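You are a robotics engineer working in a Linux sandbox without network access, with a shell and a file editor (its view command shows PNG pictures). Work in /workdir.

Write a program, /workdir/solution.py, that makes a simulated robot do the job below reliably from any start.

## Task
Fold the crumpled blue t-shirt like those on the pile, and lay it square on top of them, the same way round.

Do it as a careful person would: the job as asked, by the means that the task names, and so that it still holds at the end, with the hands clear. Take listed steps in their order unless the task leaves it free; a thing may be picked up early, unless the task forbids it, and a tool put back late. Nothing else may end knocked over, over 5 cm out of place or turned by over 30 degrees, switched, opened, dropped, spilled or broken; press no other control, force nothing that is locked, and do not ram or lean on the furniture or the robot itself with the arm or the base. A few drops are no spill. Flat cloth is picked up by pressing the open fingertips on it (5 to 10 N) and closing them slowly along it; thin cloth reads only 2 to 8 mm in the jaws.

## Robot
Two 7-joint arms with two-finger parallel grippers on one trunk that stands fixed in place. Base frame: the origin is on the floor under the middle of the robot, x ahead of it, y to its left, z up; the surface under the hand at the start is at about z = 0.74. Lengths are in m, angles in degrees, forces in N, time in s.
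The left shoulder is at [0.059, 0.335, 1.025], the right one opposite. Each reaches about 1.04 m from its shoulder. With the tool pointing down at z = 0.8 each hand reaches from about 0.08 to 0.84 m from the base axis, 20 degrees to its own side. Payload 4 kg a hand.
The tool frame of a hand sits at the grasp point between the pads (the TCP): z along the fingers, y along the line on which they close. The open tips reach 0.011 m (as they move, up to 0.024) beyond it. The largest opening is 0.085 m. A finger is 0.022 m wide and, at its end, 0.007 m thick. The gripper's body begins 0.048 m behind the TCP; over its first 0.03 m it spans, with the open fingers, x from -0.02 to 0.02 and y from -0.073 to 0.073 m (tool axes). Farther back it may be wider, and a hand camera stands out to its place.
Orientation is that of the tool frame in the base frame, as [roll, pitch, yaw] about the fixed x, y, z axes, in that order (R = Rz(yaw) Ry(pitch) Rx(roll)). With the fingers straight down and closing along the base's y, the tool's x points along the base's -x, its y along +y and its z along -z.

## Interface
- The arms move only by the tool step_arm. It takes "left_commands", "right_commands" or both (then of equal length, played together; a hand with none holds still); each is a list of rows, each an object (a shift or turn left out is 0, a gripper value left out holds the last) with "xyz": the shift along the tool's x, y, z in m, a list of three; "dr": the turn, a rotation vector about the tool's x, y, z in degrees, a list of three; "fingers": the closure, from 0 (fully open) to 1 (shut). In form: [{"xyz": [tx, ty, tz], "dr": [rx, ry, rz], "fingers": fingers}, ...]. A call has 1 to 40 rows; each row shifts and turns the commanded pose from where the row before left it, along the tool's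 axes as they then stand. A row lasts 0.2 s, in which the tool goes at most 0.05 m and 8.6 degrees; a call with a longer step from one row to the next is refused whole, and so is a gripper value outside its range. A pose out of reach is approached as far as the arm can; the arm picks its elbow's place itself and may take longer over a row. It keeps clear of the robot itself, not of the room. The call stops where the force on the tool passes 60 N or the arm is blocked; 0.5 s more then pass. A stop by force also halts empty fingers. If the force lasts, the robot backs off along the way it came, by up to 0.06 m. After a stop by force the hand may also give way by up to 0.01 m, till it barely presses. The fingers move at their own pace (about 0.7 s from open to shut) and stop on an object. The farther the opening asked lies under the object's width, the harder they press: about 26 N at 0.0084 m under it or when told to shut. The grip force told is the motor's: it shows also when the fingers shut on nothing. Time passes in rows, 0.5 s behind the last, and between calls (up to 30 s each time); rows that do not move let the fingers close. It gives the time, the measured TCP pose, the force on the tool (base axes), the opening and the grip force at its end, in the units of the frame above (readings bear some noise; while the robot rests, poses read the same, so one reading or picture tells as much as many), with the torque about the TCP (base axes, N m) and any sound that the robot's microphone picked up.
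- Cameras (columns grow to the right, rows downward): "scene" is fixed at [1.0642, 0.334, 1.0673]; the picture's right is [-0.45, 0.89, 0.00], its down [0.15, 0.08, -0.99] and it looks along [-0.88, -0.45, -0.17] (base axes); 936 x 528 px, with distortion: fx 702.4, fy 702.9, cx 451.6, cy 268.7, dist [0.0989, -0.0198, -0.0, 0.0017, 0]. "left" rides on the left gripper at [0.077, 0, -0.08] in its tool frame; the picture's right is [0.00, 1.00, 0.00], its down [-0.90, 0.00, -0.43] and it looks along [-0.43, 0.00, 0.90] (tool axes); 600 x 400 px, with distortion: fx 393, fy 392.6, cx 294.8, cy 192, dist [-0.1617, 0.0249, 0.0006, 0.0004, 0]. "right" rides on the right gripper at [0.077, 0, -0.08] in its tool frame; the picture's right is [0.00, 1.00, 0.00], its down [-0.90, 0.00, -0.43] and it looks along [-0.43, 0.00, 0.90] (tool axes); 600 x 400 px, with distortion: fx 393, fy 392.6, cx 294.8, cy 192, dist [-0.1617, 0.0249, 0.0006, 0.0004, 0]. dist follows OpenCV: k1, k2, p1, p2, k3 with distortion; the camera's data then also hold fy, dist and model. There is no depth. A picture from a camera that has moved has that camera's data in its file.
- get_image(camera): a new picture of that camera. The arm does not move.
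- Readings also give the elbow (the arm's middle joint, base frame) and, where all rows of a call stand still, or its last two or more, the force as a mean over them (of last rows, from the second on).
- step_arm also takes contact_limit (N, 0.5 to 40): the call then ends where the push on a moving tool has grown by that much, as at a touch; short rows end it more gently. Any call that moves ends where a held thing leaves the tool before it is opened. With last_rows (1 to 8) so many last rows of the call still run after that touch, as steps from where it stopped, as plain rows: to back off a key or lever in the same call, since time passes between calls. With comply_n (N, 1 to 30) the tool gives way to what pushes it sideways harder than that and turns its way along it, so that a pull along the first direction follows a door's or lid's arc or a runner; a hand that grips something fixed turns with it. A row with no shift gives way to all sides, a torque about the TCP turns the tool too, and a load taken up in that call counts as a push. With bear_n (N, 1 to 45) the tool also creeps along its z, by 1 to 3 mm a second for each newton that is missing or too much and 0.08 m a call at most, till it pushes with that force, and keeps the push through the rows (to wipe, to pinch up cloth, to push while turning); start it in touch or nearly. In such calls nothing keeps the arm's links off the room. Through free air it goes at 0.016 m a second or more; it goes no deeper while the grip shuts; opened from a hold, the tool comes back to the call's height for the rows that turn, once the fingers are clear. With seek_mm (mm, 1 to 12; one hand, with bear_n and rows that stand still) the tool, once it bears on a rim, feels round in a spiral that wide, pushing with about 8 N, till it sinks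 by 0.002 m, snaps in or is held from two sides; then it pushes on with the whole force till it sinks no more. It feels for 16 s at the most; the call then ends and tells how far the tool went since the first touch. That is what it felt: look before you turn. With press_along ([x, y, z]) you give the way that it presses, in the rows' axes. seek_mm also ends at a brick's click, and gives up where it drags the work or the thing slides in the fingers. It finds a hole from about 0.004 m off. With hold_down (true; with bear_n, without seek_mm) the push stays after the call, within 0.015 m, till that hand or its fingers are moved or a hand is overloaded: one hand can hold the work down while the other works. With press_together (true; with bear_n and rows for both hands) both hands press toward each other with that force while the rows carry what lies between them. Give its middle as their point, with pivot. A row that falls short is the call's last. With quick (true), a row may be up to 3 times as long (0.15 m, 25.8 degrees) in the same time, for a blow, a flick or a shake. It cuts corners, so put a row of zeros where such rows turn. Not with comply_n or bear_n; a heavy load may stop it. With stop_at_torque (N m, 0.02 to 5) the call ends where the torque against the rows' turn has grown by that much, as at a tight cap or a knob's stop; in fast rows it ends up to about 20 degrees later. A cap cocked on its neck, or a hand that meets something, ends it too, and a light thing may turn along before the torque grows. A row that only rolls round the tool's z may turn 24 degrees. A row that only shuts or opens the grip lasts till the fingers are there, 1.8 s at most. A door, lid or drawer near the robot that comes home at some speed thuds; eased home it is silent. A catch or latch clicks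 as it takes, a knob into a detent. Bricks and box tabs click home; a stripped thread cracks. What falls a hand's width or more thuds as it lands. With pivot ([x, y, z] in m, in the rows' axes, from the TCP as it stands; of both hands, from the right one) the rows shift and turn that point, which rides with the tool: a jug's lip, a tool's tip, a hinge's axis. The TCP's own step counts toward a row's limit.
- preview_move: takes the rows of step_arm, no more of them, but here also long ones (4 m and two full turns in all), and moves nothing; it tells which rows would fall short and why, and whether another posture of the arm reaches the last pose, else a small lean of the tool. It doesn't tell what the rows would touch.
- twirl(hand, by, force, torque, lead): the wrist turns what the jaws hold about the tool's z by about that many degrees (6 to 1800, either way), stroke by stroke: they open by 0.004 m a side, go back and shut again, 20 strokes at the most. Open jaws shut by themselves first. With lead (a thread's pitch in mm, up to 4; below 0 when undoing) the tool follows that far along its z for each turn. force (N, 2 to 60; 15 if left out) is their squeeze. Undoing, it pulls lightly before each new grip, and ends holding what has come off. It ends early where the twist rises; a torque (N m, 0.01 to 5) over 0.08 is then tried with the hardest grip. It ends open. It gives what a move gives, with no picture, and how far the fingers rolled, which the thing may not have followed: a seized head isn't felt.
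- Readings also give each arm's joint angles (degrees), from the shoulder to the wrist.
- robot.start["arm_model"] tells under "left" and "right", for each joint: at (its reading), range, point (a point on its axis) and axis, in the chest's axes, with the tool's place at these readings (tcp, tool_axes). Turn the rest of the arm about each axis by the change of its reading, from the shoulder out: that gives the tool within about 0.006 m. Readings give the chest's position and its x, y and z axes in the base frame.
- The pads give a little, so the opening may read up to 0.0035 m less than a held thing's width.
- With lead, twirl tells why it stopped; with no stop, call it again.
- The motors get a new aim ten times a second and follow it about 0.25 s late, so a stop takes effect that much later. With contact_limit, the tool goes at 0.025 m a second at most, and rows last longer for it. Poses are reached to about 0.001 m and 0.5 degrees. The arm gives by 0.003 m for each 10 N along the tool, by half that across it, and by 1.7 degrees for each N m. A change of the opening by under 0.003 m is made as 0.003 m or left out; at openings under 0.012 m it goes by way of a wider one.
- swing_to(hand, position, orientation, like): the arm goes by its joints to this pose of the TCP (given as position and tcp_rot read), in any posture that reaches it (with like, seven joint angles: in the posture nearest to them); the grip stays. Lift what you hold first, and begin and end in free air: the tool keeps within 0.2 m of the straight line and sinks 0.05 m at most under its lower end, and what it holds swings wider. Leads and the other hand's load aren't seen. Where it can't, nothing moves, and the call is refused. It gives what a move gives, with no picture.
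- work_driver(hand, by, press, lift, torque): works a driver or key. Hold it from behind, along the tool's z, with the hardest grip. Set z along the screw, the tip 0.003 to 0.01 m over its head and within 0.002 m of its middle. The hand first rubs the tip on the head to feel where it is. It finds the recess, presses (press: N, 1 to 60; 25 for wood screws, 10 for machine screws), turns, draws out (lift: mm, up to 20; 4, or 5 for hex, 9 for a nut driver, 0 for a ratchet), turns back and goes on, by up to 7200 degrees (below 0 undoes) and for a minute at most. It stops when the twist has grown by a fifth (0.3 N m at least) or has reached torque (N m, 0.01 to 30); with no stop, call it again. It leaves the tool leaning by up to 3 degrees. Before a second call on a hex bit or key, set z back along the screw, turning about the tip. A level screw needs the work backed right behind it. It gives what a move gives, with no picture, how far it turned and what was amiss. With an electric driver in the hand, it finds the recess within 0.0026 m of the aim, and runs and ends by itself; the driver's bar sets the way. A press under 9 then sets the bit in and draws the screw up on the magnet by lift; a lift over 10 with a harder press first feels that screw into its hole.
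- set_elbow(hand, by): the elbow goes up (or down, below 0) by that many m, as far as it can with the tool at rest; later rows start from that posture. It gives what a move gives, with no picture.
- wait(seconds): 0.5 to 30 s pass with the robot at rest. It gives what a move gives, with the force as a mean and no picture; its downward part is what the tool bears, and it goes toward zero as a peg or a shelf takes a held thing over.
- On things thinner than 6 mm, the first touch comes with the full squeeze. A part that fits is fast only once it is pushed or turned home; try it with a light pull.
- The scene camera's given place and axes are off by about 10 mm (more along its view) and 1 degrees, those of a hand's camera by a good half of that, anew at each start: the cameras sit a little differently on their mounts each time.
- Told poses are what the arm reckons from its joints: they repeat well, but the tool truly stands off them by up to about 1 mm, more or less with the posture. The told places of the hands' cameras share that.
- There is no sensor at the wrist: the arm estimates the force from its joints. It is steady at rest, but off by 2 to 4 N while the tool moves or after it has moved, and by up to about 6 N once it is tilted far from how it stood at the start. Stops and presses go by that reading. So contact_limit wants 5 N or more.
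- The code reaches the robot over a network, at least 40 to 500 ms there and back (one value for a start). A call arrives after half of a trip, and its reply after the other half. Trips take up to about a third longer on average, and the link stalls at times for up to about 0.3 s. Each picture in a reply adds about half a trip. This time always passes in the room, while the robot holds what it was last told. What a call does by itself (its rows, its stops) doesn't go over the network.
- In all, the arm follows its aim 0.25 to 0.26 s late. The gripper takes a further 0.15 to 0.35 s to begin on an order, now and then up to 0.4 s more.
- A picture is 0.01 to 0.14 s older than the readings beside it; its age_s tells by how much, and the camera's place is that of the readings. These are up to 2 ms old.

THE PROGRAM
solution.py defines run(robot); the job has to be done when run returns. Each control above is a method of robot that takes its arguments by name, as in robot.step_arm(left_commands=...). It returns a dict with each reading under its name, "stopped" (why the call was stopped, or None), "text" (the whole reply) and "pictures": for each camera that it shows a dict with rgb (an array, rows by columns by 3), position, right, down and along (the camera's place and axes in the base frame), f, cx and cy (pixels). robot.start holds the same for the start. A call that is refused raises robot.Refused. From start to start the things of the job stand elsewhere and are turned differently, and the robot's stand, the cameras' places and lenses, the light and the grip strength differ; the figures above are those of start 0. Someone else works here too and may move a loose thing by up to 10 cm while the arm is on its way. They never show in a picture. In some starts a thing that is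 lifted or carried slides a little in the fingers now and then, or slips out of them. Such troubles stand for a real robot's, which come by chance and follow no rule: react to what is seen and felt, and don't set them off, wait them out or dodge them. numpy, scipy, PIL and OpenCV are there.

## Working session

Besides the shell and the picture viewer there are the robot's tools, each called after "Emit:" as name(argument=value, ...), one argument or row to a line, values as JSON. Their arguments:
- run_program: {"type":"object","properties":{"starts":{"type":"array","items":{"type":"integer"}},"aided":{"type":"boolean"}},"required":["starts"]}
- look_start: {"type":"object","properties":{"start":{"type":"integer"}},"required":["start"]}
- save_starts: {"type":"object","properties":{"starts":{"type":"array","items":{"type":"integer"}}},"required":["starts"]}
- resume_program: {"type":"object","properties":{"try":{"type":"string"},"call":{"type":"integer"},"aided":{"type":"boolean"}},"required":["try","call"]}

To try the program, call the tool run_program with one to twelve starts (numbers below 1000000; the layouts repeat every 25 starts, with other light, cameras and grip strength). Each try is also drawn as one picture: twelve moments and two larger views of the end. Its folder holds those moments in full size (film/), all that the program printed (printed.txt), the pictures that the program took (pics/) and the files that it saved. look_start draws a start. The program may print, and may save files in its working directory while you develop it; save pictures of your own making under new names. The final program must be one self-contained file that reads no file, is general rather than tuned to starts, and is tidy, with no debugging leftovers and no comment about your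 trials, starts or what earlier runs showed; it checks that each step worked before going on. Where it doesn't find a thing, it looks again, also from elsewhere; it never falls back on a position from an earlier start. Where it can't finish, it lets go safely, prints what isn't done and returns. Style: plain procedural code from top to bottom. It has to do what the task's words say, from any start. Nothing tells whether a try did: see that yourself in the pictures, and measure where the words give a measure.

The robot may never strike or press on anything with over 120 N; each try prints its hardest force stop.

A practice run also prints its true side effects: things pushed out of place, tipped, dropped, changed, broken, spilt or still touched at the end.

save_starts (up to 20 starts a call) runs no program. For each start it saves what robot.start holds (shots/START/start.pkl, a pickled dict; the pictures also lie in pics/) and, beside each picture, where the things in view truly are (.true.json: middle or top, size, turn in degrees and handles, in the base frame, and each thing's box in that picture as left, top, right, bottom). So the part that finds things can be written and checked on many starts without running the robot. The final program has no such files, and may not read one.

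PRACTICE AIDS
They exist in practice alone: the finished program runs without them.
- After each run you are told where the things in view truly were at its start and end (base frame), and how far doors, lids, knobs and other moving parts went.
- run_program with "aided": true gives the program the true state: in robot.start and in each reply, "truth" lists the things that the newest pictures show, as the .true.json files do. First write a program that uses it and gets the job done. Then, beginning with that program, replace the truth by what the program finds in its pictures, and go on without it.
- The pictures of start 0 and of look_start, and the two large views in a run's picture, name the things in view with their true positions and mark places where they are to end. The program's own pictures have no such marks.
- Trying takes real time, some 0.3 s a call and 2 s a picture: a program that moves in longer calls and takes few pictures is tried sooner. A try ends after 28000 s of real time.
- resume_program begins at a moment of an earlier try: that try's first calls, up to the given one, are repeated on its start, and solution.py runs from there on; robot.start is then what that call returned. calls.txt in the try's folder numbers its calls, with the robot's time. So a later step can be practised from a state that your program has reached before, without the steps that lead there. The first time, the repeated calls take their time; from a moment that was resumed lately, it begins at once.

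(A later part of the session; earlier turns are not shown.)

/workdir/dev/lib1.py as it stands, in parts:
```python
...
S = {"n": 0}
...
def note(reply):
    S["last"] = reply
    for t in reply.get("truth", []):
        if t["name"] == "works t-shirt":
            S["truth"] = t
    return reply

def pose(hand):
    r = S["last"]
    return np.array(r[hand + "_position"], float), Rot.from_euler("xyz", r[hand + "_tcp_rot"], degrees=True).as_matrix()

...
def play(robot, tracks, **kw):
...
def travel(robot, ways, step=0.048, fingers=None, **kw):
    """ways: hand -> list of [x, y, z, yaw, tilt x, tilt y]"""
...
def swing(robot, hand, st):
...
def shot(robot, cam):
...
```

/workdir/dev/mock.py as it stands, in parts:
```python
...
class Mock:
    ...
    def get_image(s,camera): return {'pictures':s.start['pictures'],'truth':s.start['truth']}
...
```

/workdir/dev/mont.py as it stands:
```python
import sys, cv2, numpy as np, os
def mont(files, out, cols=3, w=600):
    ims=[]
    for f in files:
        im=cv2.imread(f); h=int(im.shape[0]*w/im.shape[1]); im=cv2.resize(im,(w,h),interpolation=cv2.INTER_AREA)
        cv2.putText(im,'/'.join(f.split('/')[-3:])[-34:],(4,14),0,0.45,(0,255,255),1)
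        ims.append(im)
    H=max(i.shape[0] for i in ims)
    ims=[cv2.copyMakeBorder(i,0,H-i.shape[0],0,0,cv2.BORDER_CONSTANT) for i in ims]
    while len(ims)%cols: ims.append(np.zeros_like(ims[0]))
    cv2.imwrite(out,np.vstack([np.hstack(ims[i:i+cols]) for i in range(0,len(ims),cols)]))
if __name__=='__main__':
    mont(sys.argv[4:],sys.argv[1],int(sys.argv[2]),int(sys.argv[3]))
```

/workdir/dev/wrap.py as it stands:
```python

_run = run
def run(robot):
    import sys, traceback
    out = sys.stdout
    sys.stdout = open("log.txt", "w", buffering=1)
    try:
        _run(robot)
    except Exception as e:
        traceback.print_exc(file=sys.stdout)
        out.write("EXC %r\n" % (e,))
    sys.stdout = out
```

View /workdir/dev/m2.png

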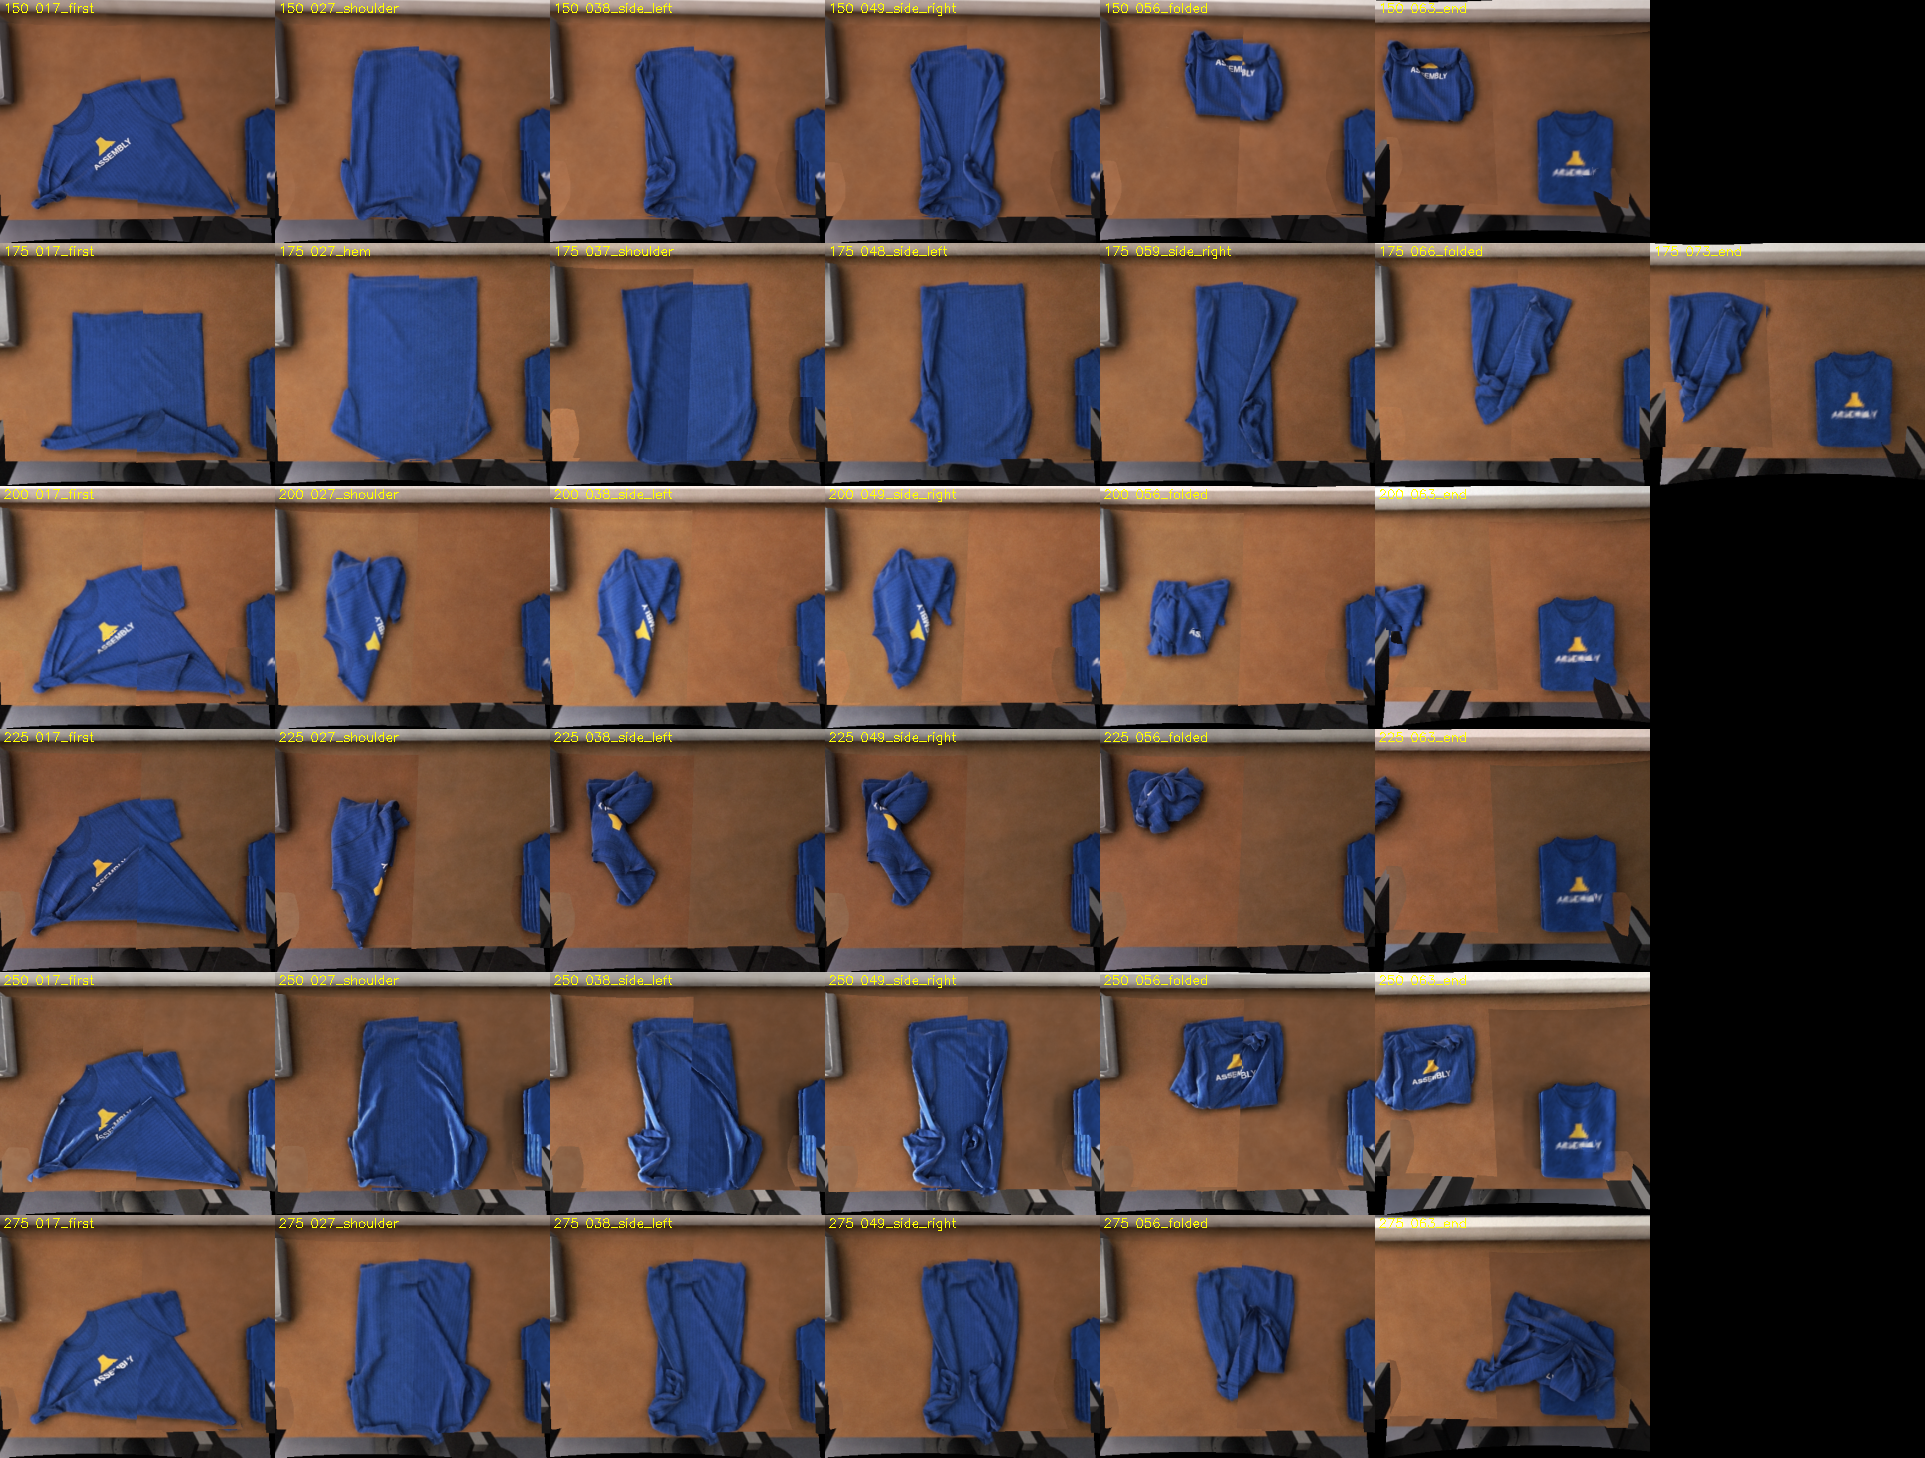

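View /workdir/dev/m.png

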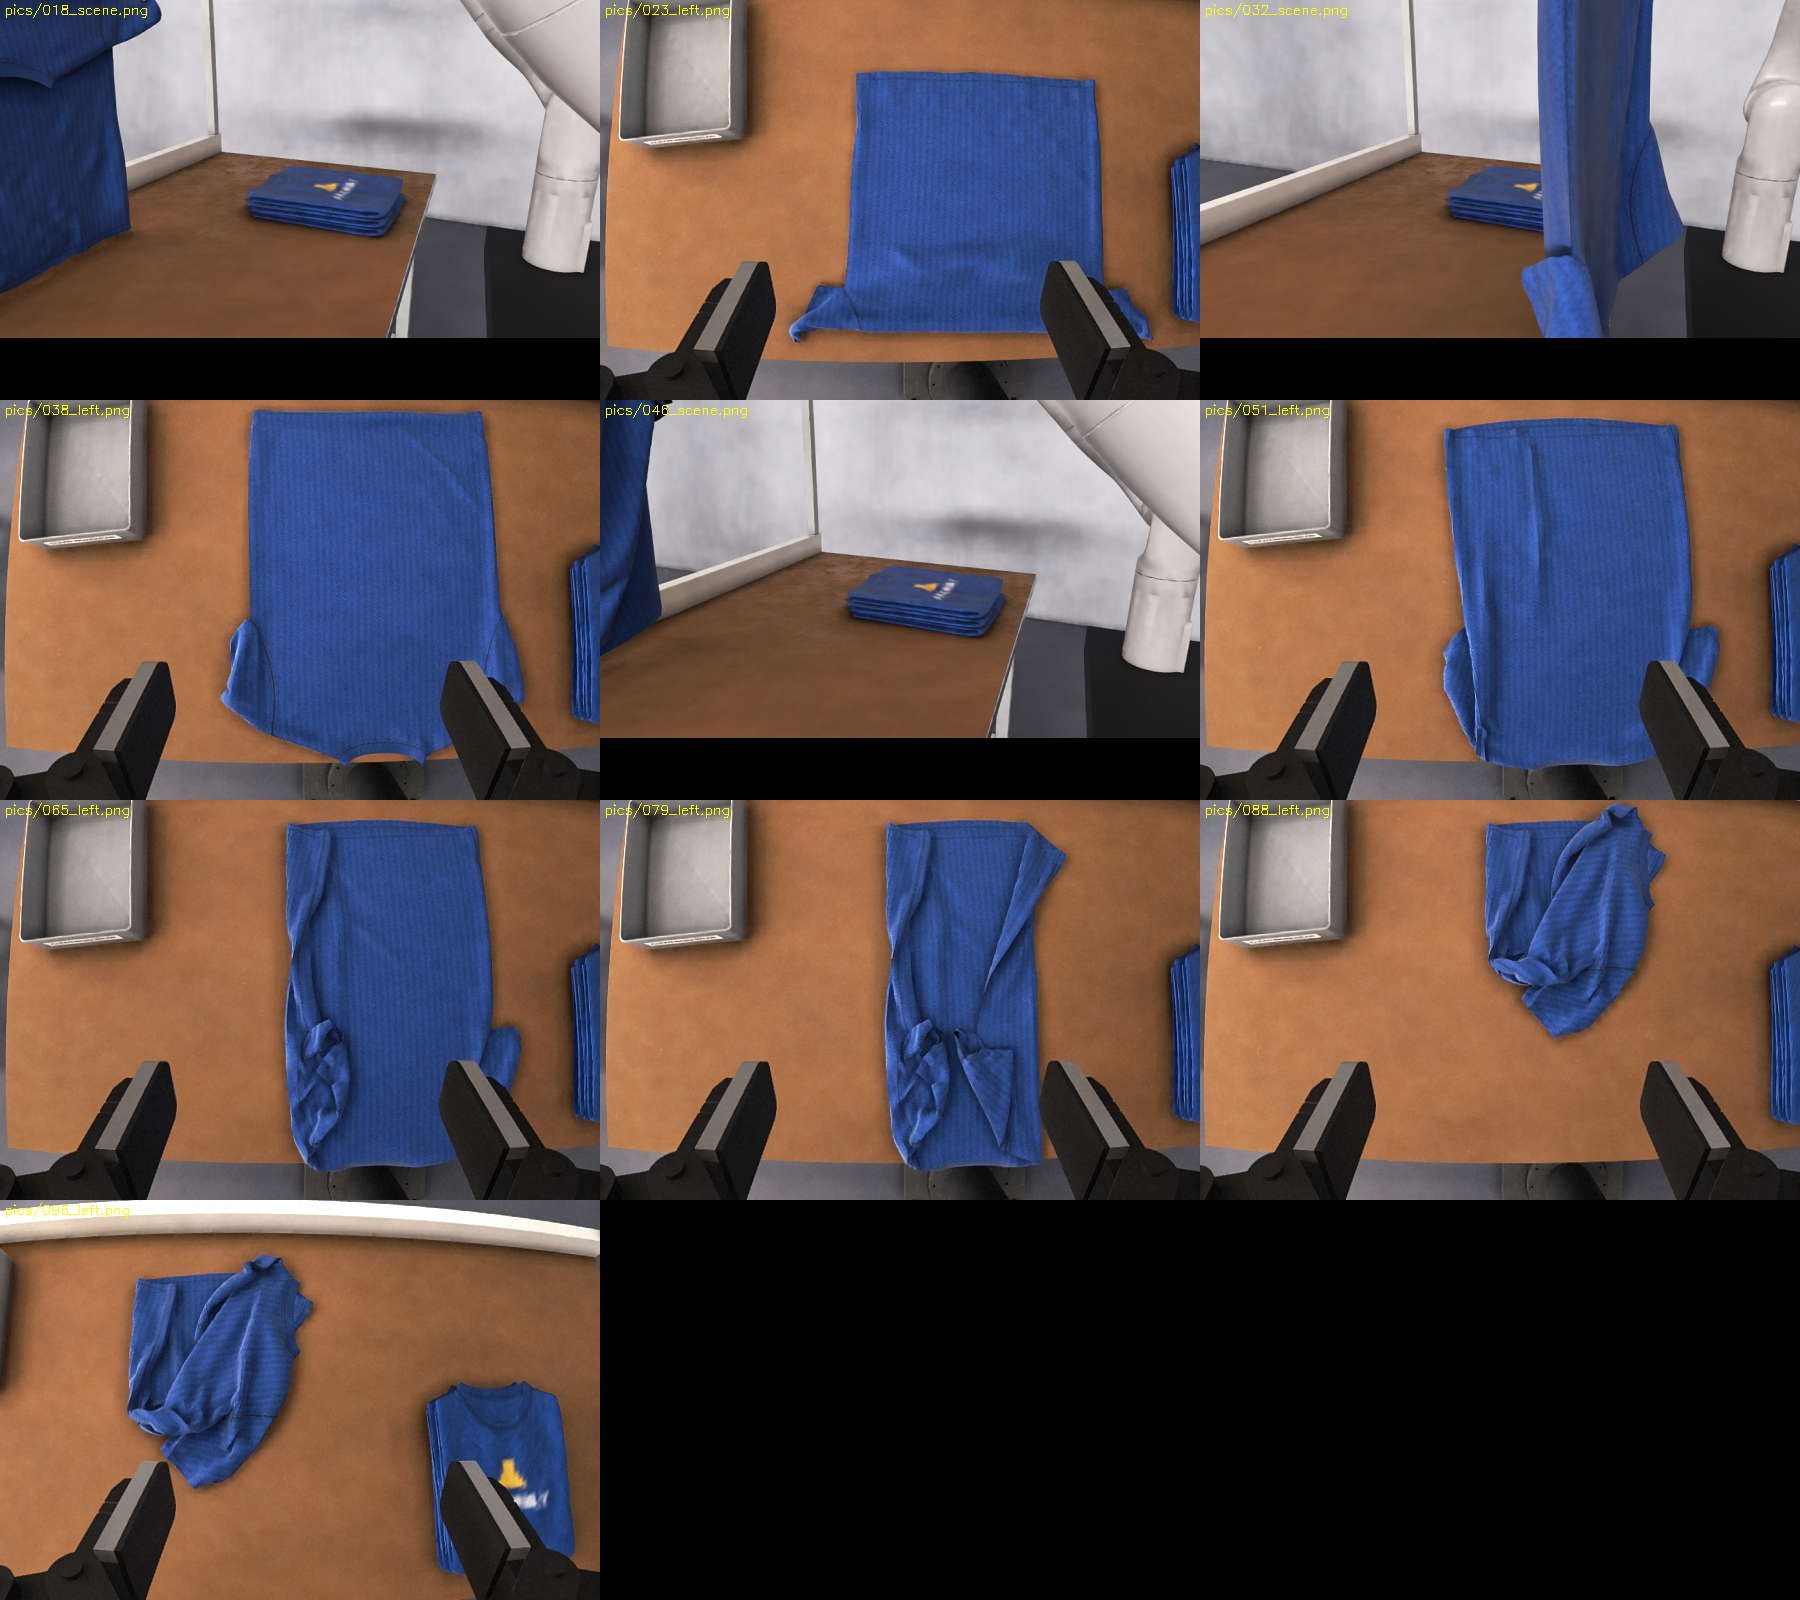

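```bash
cd /workdir/runs; python3 - <<'E'
import re,glob
for s in range(0,300,25):
    L=open(f'008_start{s}/log.txt').read().split('\n')
    print(s,L[0])
    P=[l for l in L if ' play ' in l]
    out=[]
    for i,l in enumerate(P):
        m=re.match(r'#(\d+) play (\d+) t=\S+ dt=(\S+)',l)
        hs=re.findall(r'([lr]) p\[(\S+), (\S+), (\S+)\] F\[(\S+), (\S+), (\S+)\] w(\S+)',l)
        prev=re.findall(r'([lr]) p\[(\S+), (\S+), (\S+)\] F\[(\S+), (\S+), (\S+)\] w(\S+)',P[i-1]) if i else []
        if hs and prev and m.group(2) in('8','10') and all(float(h[7])>0.02 for h in prev) and all(float(h[7])<0.02 for h in hs):
            nx={h[0]:h[7] for h in re.findall(r'([lr]) p\[(\S+), (\S+), (\S+)\] F\[(\S+), (\S+), (\S+)\] w(\S+)',P[i+1])} if i+1<len(P) else {}
            out.append('#%s %ss '%(m.group(1),m.group(3))+','.join('x%.2f z%.3f F%s w%.1f>%.1f'%(float(h[1]),float(h[3]),h[6],1000*float(h[7]),1000*float(nx.get(h[0],-1))) for h in hs))
    print('   '+' | '.join(out))
E
grep -h "stopped\|left the\|slip" 008*/log.txt | grep -v "changed by as much" | cut -c1-330 | head -20
```

```text
0 variant 0 {'opening': 0.4, 'closing': 1}
   #4 7.0s x0.38 z0.768 F7.1 w6.2>6.2 | #9 2.9s x0.64 z0.766 F7.1 w2.3>2.3 | #19 7.1s x0.53 z0.766 F6.6 w5.1>4.7,x0.77 z0.768 F7.7 w6.2>2.3 | #29 3.5s x0.40 z0.768 F6.6 w3.1>2.7 | #33 5.1s x0.87 z0.770 F7.9 w4.3>3.9 | #40 3.0s x0.50 z0.767 F6.6 w4.3>4.3 | #44 7.0s x0.89 z0.767 F7.0 w6.6>5.9 | #51 4.7s x0.33 z0.768 F7.5 w6.6>6.6,x0.33 z0.766 F7.0 w3.1>2.7 | #58 3.1s x0.66 z0.764 F0.3 w0.0>0.0
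25 variant 1 {'opening': 0.6, 'closing': 1}
   #4 7.1s x0.38 z0.768 F6.7 w6.1>4.9 | #9 3.4s x0.62 z0.767 F7.3 w2.9>2.9 | #19 4.1s x0.52 z0.766 F6.5 w2.3>2.3,x0.77 z0.768 F8.1 w2.0>2.0 | #29 7.1s x0.49 z0.766 F7.0 w2.3>2.3 | #33 4.1s x0.85 z0.769 F7.2 w2.0>2.0 | #40 7.1s x0.51 z0.767 F8.0 w4.1>2.3 | #44 3.9s x0.87 z0.769 F7.5 w2.9>2.9 | #51 7.1s x0.35 z0.769 F7.1 w6.7>6.4,x0.32 z0.768 F7.0 w2.3>2.3 | #58 2.9s x0.68 z0.767 F0.7 w0.0>0.0
50 variant 2 {'opening': 0.7, 'closing': 1}
   #4 4.0s x0.38 z0.768 F7.8 w6.0>5.6 | #9 4.0s x0.64 z0.767 F6.3 w4.0>4.0 | #19 3.8s x0.51 z0.766 F6.5 w2.4>2.4,x0.77 z0.768 F5.7 w0.8>0.0 | #29 2.8s x0.77 z0.768 F6.0 w1.6>1.6 | #33 3.7s x0.66 z0.771 F6.5 w4.8>4.4 | #40 2.8s x0.63 z0.766 F4.1 w0.0>0.0 | #44 3.0s x0.42 z0.764 F6.4 w0.0>0.0
75 variant 3 {'opening': 0.4, 'closing': 3}
   #4 4.1s x0.38 z0.768 F7.7 w6.9>6.0 | #9 4.7s x0.59 z0.769 F6.4 w4.3>4.1 | #19 13.1s x0.84 z0.768 F6.7 w4.3>4.3,x0.82 z0.767 F6.8 w8.4>3.6 | #29 9.6s x0.38 z0.767 F7.2 w4.3>4.1,x0.37 z0.766 F6.9 w3.2>2.8 | #39 4.5s x0.45 z0.769 F7.2 w4.3>4.3 | #43 8.6s x0.92 z0.769 F5.1 w3.2>3.2 | #50 4.2s x0.52 z0.767 F6.9 w3.6>3.2 | #54 3.6s x0.92 z0.765 F3.5 w0.0>0.0 | #61 8.4s x0.33 z0.768 F7.3 w0.4>0.0,x0.32 z0.768 F6.7 w4.1>4.1 | #68 3.3s x0.61 z0.769 F0.1 w0.0>0.0
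100 variant 4 {'opening': 0.6, 'closing': 3}
   #4 4.9s x0.38 z0.767 F8.3 w6.4>5.9 | #9 8.5s x0.62 z0.766 F7.0 w2.8>2.8 | #19 9.1s x0.52 z0.766 F8.1 w3.9>3.9,x0.76 z0.767 F6.1 w3.6>2.5 | #29 4.3s x0.45 z0.767 F7.5 w3.9>3.9 | #33 4.1s x0.88 z0.770 F7.5 w3.1>3.1 | #40 8.5s x0.52 z0.768 F7.9 w3.1>3.1 | #44 9.1s x0.89 z0.768 F6.7 w3.6>3.6 | #51 10.1s x0.35 z0.771 F6.9 w6.4>4.8,x0.32 z0.767 F6.4 w3.1>2.8 | #58 12.7s x0.67 z0.767 F7.1 w3.9>2.0
125 variant 5 {'opening': 0.7, 'closing': 3}
   #4 4.9s x0.38 z0.767 F6.5 w6.1>5.8 | #9 4.1s x0.59 z0.768 F7.1 w4.5>3.8 | #19 8.4s x0.48 z0.768 F6.4 w2.6>2.6,x0.70 z0.767 F7.3 w2.6>2.6 | #29 3.8s x0.88 z0.768 F6.1 w2.9>2.9 | #33 7.7s x0.35 z0.766 F7.2 w1.3>0.0 | #40 3.5s x0.54 z1.354 F1.4 w0.0>0.0 | #51 6.9s x0.78 z0.773 F6.7 w2.6>2.6,x0.50 z0.769 F6.6 w3.5>3.2 | #58 2.9s x0.59 z0.779 F1.7 w0.0>0.0
150 variant 6 {'opening': 0.4, 'closing': 1}
   #4 4.2s x0.38 z0.767 F6.0 w5.5>5.2 | #9 3.2s x0.63 z0.767 F7.3 w2.3>2.3 | #19 7.0s x0.53 z0.766 F6.5 w2.9>2.9,x0.78 z0.768 F8.8 w4.9>2.0 | #29 3.1s x0.47 z0.767 F7.4 w3.2>3.2 | #33 6.9s x0.86 z0.769 F7.5 w6.7>6.1 | #40 4.3s x0.51 z0.767 F6.3 w5.2>5.2 | #44 6.9s x0.87 z0.770 F7.5 w7.2>6.7 | #51 4.6s x0.35 z0.768 F6.6 w5.5>4.9,x0.33 z0.767 F8.4 w3.5>3.5 | #58 2.9s x0.66 z0.767 F-0.1 w0.0>0.0
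175 variant 7 {'opening': 0.6, 'closing': 1}
   #4 6.9s x0.38 z0.768 F6.6 w5.9>4.8 | #9 4.6s x0.57 z0.768 F6.8 w2.4>2.4 | #19 6.9s x0.83 z0.768 F6.4 w4.0>4.0,x0.83 z0.768 F5.8 w2.4>2.4 | #29 7.0s x0.37 z0.766 F5.9 w3.3>2.9,x0.36 z0.766 F6.8 w3.5>2.9 | #39 4.1s x0.41 z0.768 F6.9 w4.4>4.4 | #43 6.9s x0.91 z0.768 F7.4 w3.5>4.0 | #50 2.8s x0.49 z0.768 F5.8 w2.9>2.9 | #54 2.7s x0.92 z0.765 F3.7 w0.0>0.0 | #61 6.0s x0.31 z0.768 F6.4 w0.0>0.0,x0.32 z0.768 F6.5 w3.3>3.3 | #68 2.8s x0.61 z0.765 F-0.2 w0.0>0.0
200 variant 8 {'opening': 0.7, 'closing': 1}
   #4 4.6s x0.38 z0.767 F6.6 w6.7>6.0 | #9 7.2s x0.61 z0.766 F6.6 w4.5>3.2 | #19 7.2s x0.52 z0.766 F6.2 w2.5>2.5,x0.78 z0.767 F7.1 w6.0>0.0 | #29 7.1s x0.84 z0.767 F6.5 w7.5>2.5 | #33 7.4s x0.79 z0.770 F7.1 w2.5>2.5 | #40 3.0s x0.34 z0.765 F6.4 w2.7>2.7 | #44 7.2s x0.63 z0.768 F6.8 w0.8>0.0 | #51 3.5s x0.57 z0.766 F6.5 w0.0>0.0,x0.40 z0.771 F7.2 w5.3>4.5 | #58 3.2s x0.63 z0.768 F5.5 w0.0>0.0
225 variant 9 {'opening': 0.4, 'closing': 3}
   #4 8.6s x0.38 z0.767 F7.0 w7.6>6.8 | #9 9.0s x0.59 z0.767 F6.6 w2.8>2.4 | #19 9.0s x0.54 z0.765 F7.6 w2.8>2.8,x0.81 z0.766 F7.1 w1.2>0.0 | #29 4.6s x0.84 z0.766 F6.9 w2.4>2.4 | #33 4.8s x0.61 z0.767 F6.8 w6.0>5.6 | #40 5.3s x0.31 z0.764 F1.9 w0.0>0.0 | #51 9.9s x0.88 z0.767 F7.8 w4.0>3.6,x0.49 z0.770 F8.1 w6.8>6.4 | #58 3.6s x0.68 z0.768 F1.1 w0.0>0.0
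250 variant 10 {'opening': 0.6, 'closing': 3}
   #4 4.6s x0.38 z0.768 F6.2 w5.3>5.0 | #9 8.7s x0.60 z0.767 F6.6 w7.3>2.6 | #19 8.5s x0.53 z0.767 F6.4 w3.3>2.3,x0.78 z0.768 F6.8 w2.3>2.3 | #29 8.5s x0.48 z0.769 F7.3 w3.3>2.6 | #33 8.6s x0.87 z0.770 F8.2 w6.3>5.9 | #40 8.6s x0.47 z0.767 F6.6 w4.3>4.0 | #44 8.9s x0.89 z0.768 F5.7 w3.6>2.0 | #51 8.9s x0.34 z0.768 F6.8 w3.3>2.0,x0.32 z0.767 F6.1 w4.0>4.0 | #58 4.1s x0.68 z0.768 F7.5 w0.0>0.0
275 variant 11 {'opening': 0.7, 'closing': 3}
   #4 4.4s x0.38 z0.768 F8.3 w5.5>5.3 | #9 8.8s x0.63 z0.765 F7.1 w8.0>2.7 | #19 4.6s x0.52 z0.766 F6.0 w2.5>2.5,x0.77 z0.767 F6.8 w2.0>1.5 | #29 3.5s x0.49 z0.768 F6.2 w3.5>3.5 | #33 8.2s x0.88 z0.769 F6.5 w7.3>2.0 | #40 3.6s x0.49 z0.766 F6.6 w2.5>2.5 | #44 4.6s x0.90 z0.766 F6.6 w2.0>2.0 | #51 4.6s x0.35 z0.770 F6.2 w0.0>0.0,x0.30 z0.767 F6.5 w2.5>2.5 | #58 4.0s x0.68 z0.766 F6.9 w1.3>0.8
#34 play 28 t=125.6 dt=4.8 real=50.3 stopped in row 20 (left hand): the held thing left the tool; the commanded pose is now the measured one err {'l': [-176.9, 64.4, 150.6]} l p[0.808, -0.2119, 0.9291] F[-0.1, -0.5, -0.1] w0.0000 q[36, 66, 1, 32, -2, 33, -34] ['stopped in row 20 (left hand): the held thing left the tool; the com
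#52 play 39 t=174.2 dt=5.4 real=79.0 stopped in row 24 (left hand): the arm was blocked (hand on the other arm); the commanded pose is now the measured one err {'l': [-165.7, 5.8, 128.4], 'r': [-184.8, 3.2, 131.1]} l p[0.4786, 0.3166, 0.9392] F[1.1, -1.9, 0.8] w0.0026 q[-3, 21, -6, 100, 2, 58, -6] r p[0.4595, 0.2384, 0.9419] F[-
#20 play 19 t=82.9 dt=2.1 real=28.3 stopped in row 4 (right hand): the held thing left the tool; the commanded pose is now the measured one err {'l': [-402.7, 124.7, -454.4], 'r': [-156.5, 224.0, -455.4]} l p[0.5363, 0.3979, 0.9356] F[-0.7, -1.3, -0.5] w0.0025 q[-11, 29, -4, 89, 2, 61, 6] r p[0.7825, 0.1508, 0.9346] F[0.0, 1.6, 
#45 play 5 t=156.6 dt=1.5 real=11.8 stopped in row 4 (right hand): the held thing left the tool; the commanded pose is now the measured one err {'r': [23.4, 30.7, 31.2]} r p[0.591, 0.1137, 0.81] F[0.1, 0.0, -0.4] w0.0000 q[24, 63, -40, 57, 41, 61, -20] ['stopped in row 4 (right hand): the held thing left the tool; the commanded 
#20 play 19 t=91.0 dt=2.0 real=27.1 stopped in row 3 (right hand): the held thing left the tool; the commanded pose is now the measured one err {'l': [-401.1, 155.0, -512.7], 'r': [-124.1, 264.3, -515.5]} l p[0.5379, 0.4276, 0.8773] F[-1.1, 0.6, -0.2] w0.0028 q[-13, 34, -3, 92, 2, 53, 9] r p[0.8149, 0.1917, 0.8745] F[1.7, 1.8, 0
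#40 play 10 t=149.9 dt=5.3 real=3.6 stopped in row 9 (right hand): the held thing left the tool; the commanded pose is now the measured one err {'r': [0.8, -0.5, -9.8]} r p[0.3067, 0.2846, 0.7641] F[1.9, -1.3, 1.9] w0.0000 q[56, 68, -35, 50, 35, 69, -84] ['stopped in row 9 (right hand): the held thing left the tool; the commande
#44 play 10 t=159.7 dt=2.9 real=2.7 stopped in row 7 (right hand): the held thing left the tool; the commanded pose is now the measured one err {'r': [7.1, 3.3, -11.8]} r p[0.7597, 0.1062, 0.7665] F[1.3, 1.2, -0.2] w0.0296 q[23, 77, -38, 33, 44, 53, -14] ['stopped in row 7 (right hand): the held thing left the tool; the commande
#20 play 19 t=77.6 dt=1.4 real=19.2 stopped in row 3 (right hand): the held thing left the tool; the commanded pose is now the measured one err {'l': [-424.9, 141.9, -517.7], 'r': [-170.4, 235.7, -516.8]} l p[0.5141, 0.4168, 0.8723] F[0.1, -2.1, -1.2] w0.0024 q[-14, 31, -4, 98, 3, 50, 7] r p[0.7686, 0.1608, 0.8732] F[0.9, -1.0, 
#23 play 35 t=84.0 dt=4.8 real=59.1 stopped in row 17 (left hand): the arm was blocked; the commanded pose is now the measured one err {'l': [570.8, 0.4, 362.5], 'r': [538.0, -0.2, 516.1]} l p[0.8998, 0.29, 1.1375] F[0.8, 0.1, -4.8] w0.0020 q[1, 49, -3, 30, 2, 57, -3] r p[0.867, -0.0898, 1.2911] F[0.3, -1.6, 0.5] w0.0000 q[7, 42
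#50 play 18 t=151.6 dt=7.1 real=8.5 stopped in row 16 (right hand): the arm was blocked (hand on the other arm); the commanded pose is now the measured one err {'l': [-4.9, 7.2, 90.7], 'r': [-19.8, -23.3, 80.0]} l p[0.918, 0.2852, 0.8781] F[0.6, 2.0, 0.3] w0.0260 q[2, 65, 0, 36, -2, 45, 3] r p[0.8816, 0.2814, 0.8635] F[0.6, -1.9
```

View /workdir/runs/008_start100/film.png

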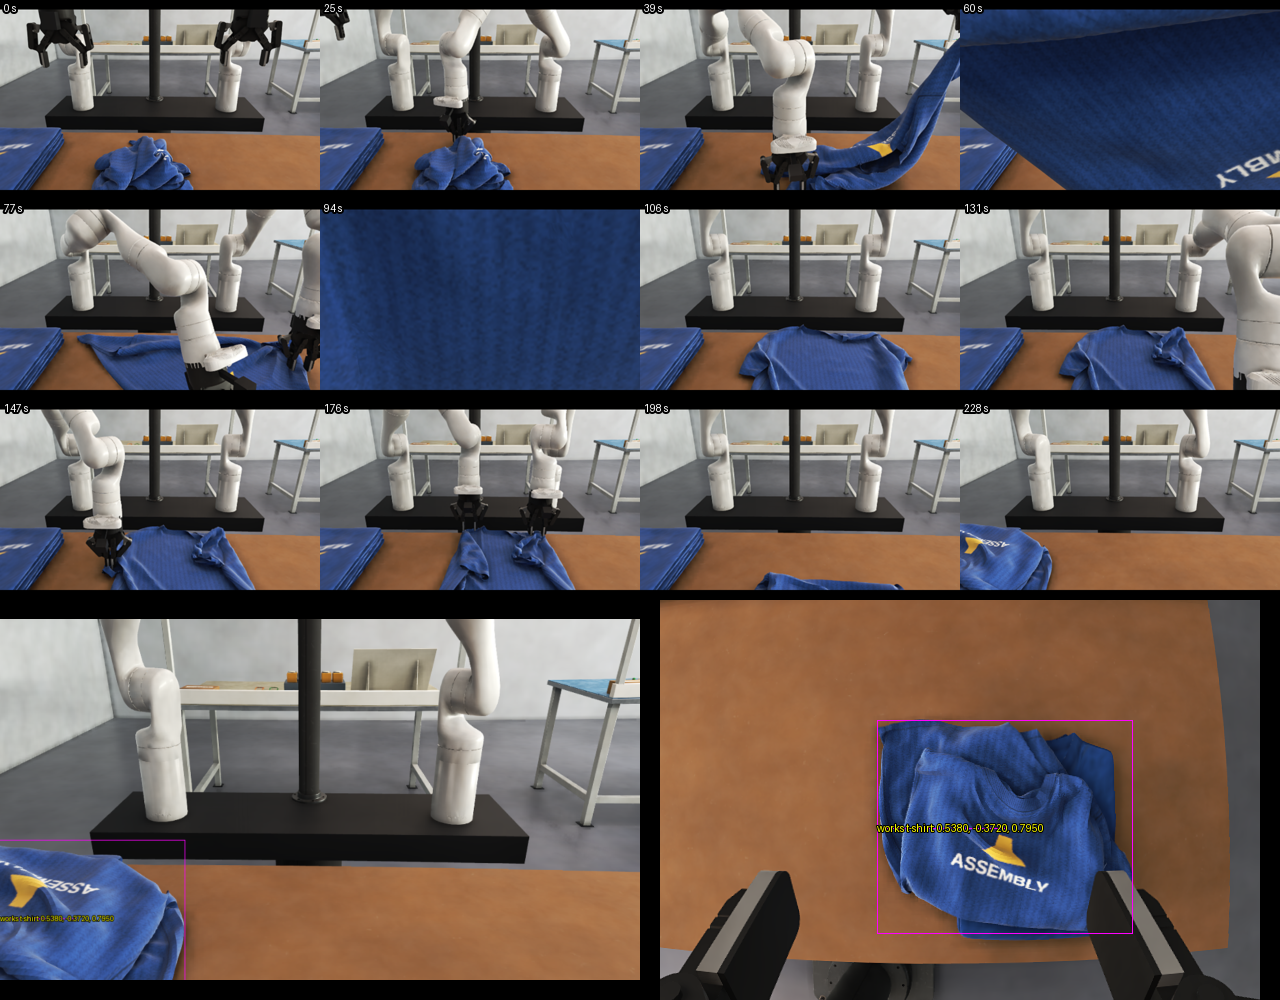

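```bash
cd /workdir/dev; cat > e5.py <<'E'
def run(robot):
    note(robot.start)
    S["model"] = robot.start["arm_model"]; S["chest"] = np.array(robot.start["chest position"])
    pile = max((t for t in robot.start["truth"] if t["name"].startswith("folded")), key=lambda t: t["centre"][2])["centre"]
    swing(robot, "right", [pile[0], pile[1], 1.05, 0, 20])
    shot(robot, "right")
    # feel the top
    travel(robot, {"right": [[pile[0] - 0.1, pile[1], 0.85, 0]]}, fingers={"right": 1})
    travel(robot, {"right": [[pile[0] - 0.1, pile[1], 0.80, 0]]}, contact_limit=5)
    play(robot, {"right": [(*pose("right"), None)] * 5}, bear_n=7)
    travel(robot, {"right": [[pile[0] - 0.1, pile[1], 0.88, 0], [pile[0], pile[1] - 0.19, 0.88, 0], [pile[0], pile[1] - 0.19, 0.772, 0]]})
    travel(robot, {"right": [[pile[0], pile[1] - 0.13, 0.772, 0]]}, contact_limit=8)
    shot(robot, "scene")
    travel(robot, {"right": [[pile[0], pile[1] - 0.19, 0.772, 0], [pile[0], pile[1] - 0.19, 0.9, 0], [pile[0], pile[1], 1.05, 0, 20]]}, fingers={"right": 0})
    r = robot.get_image(camera="right")
    print(r["truth"])
E
cat lib1.py e5.py wrap.py > ../solution.py; cd ..; python3 dev/mock.py 0
```

```text
0 t=16
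```

Emit:
run_program(
  starts=[0],
  aided=true,
)

```text
start 0: the program ran to its end; ended at 21 s after 10 calls; force stops 0; side effects: none; picture: runs/009_start0/film.png
truly, at the start (base frame, m): works t-shirt middle [0.534, -0.022, 0.771], its own corners (two of the hem, then the upper outer ends) [[0.459, -0.029, 0.742], [0.496, -0.126, 0.741], [0.623, -0.007, 0.741], [0.364, -0.054, 0.741]], the middle of its top edge [0.544, 0.011, 0.742], 16% lying open; folded works t-shirt middle [0.539, -0.44, 0.789], turned -90.0 degrees; folded works t-shirt middle [0.55, -0.432, 0.769], turned -89.0 degrees; folded works t-shirt middle [0.546, -0.442, 0.749], turned -91.0 degrees
truly, at the end (base frame, m): works t-shirt middle [0.534, -0.022, 0.771], its own corners (two of the hem, then the upper outer ends) [[0.459, -0.029, 0.742], [0.496, -0.126, 0.741], [0.623, -0.007, 0.741], [0.364, -0.054, 0.741]], the middle of its top edge [0.544, 0.011, 0.742], 16% lying open; folded works t-shirt middle [0.539, -0.417, 0.789], turned -90.0 degrees; folded works t-shirt middle [0.55, -0.426, 0.769], turned -89.0 degrees; folded works t-shirt middle [0.546, -0.435, 0.749], turned -91.0 degrees
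```

```bash
cd /workdir; cut -c1-900 runs/009_start0/log.txt; grep -A1 "#26 shot" runs/008_start75/log.txt | cut -c1-250; cd runs/009_start0; python3 ../../dev/mont.py ../../dev/m.png 3 600 $(ls pics/*.png | grep -v 000_)
```

```text
#1 swing t=7.1 dt=7.1 real=3.2 [-17.  12.   0.  95.  -7.  53.  20.] None r p[0.5389, -0.4396, 1.0502] F[-0.4, 1.6, -0.9] w0.0850 q[-16, 12, 0, 95, -6, 53, 19] []
#2 shot right [[0.459, -0.029, 0.742], [0.496, -0.126, 0.741], [0.623, -0.007, 0.741], [0.364, -0.054, 0.741]] [0.544, 0.011, 0.742] 0.16 0.843 [[0.629, -0.133, 0.766], [0.608, 0.108, 0.742], [0.377, 0.01, 0.745], [0.368, -0.079, 0.745]]
#3 play 5 t=9.4 dt=2.3 real=1.0 None err {'r': [-0.6, 0.7, -0.3]} r p[0.4384, -0.4393, 0.8497] F[-0.1, -0.2, 0.0] w0.0000 q[-14, 27, 2, 112, -1, 40, 17] []
#4 play 2 t=11.6 dt=2.2 real=1.6 stopped in row 2 (right hand): the force on the tool changed by as much as was asked; the commanded pose now lies on the row's line, as far along as the tool got err {'r': [0.3, 0.3, 22.3]} r p[0.4393, -0.4397, 0.8223] F[-0.3, -0.6, 0.2] w0.0000 q[-14, 30, 2, 114, -2, 35, 18] ["stopped in row 2 (right hand): the force on the tool changed by as much as was asked; the commanded pose now lies on the row's line, as far along as the tool got"]
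#5 play 5 t=13.2 dt=1.6 real=2.6 None err {'r': [0.6, -0.3, -2.6]} r p[0.4399, -0.44, 0.8197] F[-0.5, -2.1, 6.3] w0.0000 q[-14, 30, 2, 114, -2, 34, 18] []
#6 play 8 t=15.6 dt=2.4 real=2.8 None err {'r': [-0.3, 1.0, -4.3]} r p[0.5387, -0.629, 0.7677] F[-1.2, 0.8, 0.0] w0.0000 q[-30, 51, 2, 80, -3, 48, 35] []
#7 play 2 t=18.4 dt=2.8 real=2.9 stopped in row 2 (right hand): the force on the tool changed by as much as was asked; the commanded pose now lies on the row's line, as far along as the tool got err {'r': [1.0, -16.7, -0.2]} r p[0.54, -0.5867, 0.7718] F[0.4, -0.9, -0.3] w0.0000 q[-26, 49, 3, 84, -3, 46, 30] ["stopped in row 2 (right hand): the force on the tool changed by as much as was asked; the commanded pose now lies on the row's line, as far along as the tool got"]
#8 shot scene [[0.459, -0.029, 0.742], [0.496, -0.126, 0.741], [0.623, -0.007, 0.741], [0.364, -0.054, 0.741]] [0.544, 0.011, 0.742] 0.16 0.843 [[0.629, -0.133, 0.766], [0.608, 0.108, 0.742], [0.377, 0.01, 0.745], [0.368, -0.079, 0.745]]
#9 play 9 t=21.1 dt=2.7 real=1.2 None err {'r': [-0.9, -0.1, -1.2]} r p[0.5381, -0.4401, 1.0488] F[0.7, 0.5, -2.2] w0.0850 q[-18, 12, -2, 95, -6, 53, 19] []
[{'name': 'works t-shirt', 'centre': [0.534, -0.022, 0.771], 'corners': [[0.629, -0.133, 0.766], [0.608, 0.108, 0.742], [0.377, 0.01, 0.745], [0.368, -0.079, 0.745]], 'top_z': 0.843, 'own_corners': [[0.459, -0.029, 0.742], [0.496, -0.126, 0.741], [0.623, -0.007, 0.741], [0.364, -0.054, 0.741]], 'lies_open': 0.16, 'neck': [0.544, 0.011, 0.742]}, {'name': 'folded works t-shirt', 'centre': [0.539, -0.417, 0.789], 'size': [0.286, 0.372, 0.02], 'yaw': -90.0, 'tilt': 0, 'foot_top_z': [0.779, 0.799]}, {'name': 'folded works t-shirt', 'centre': [0.55, -0.426, 0.769], 'size': [0.286, 0.372, 0.02], 'yaw': -89.0, 'tilt': 0, 'foot_top_z':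 [0.756, 0.781]}, {'name': 'folded works t-shirt', 'centre': [0.546, -0.435, 0.749], 'size': [0.286, 0.372, 0.02], 'yaw': -91.0, 'tilt': 0, 'foot_top_z': [0.736, 0.762]}]
#26 shot left [[0.979, 0.333, 0.741], [0.981, -0.129, 0.747], [0.433, -0.125, 0.743], [0.411, 0.352, 0.752]] [0.317, 0.091, 0.742] 0.92 0.782 [[0.988, -0.125, 0.758], [0.979, 0.333, 0.741], [0.417, 0.386, 0.758], [0.407, -0.188, 0.752]]
#27 shot right [[0.979, 0.333, 0.741], [0.981, -0.129, 0.747], [0.433, -0.125, 0.743], [0.411, 0.352, 0.752]] [0.317, 0.091, 0.742] 0.92 0.782 [[0.988, -0.125, 0.758], [0.979, 0.333, 0.741], [0.417, 0.386, 0.758], [0.407, -0.188, 0.752]]
```

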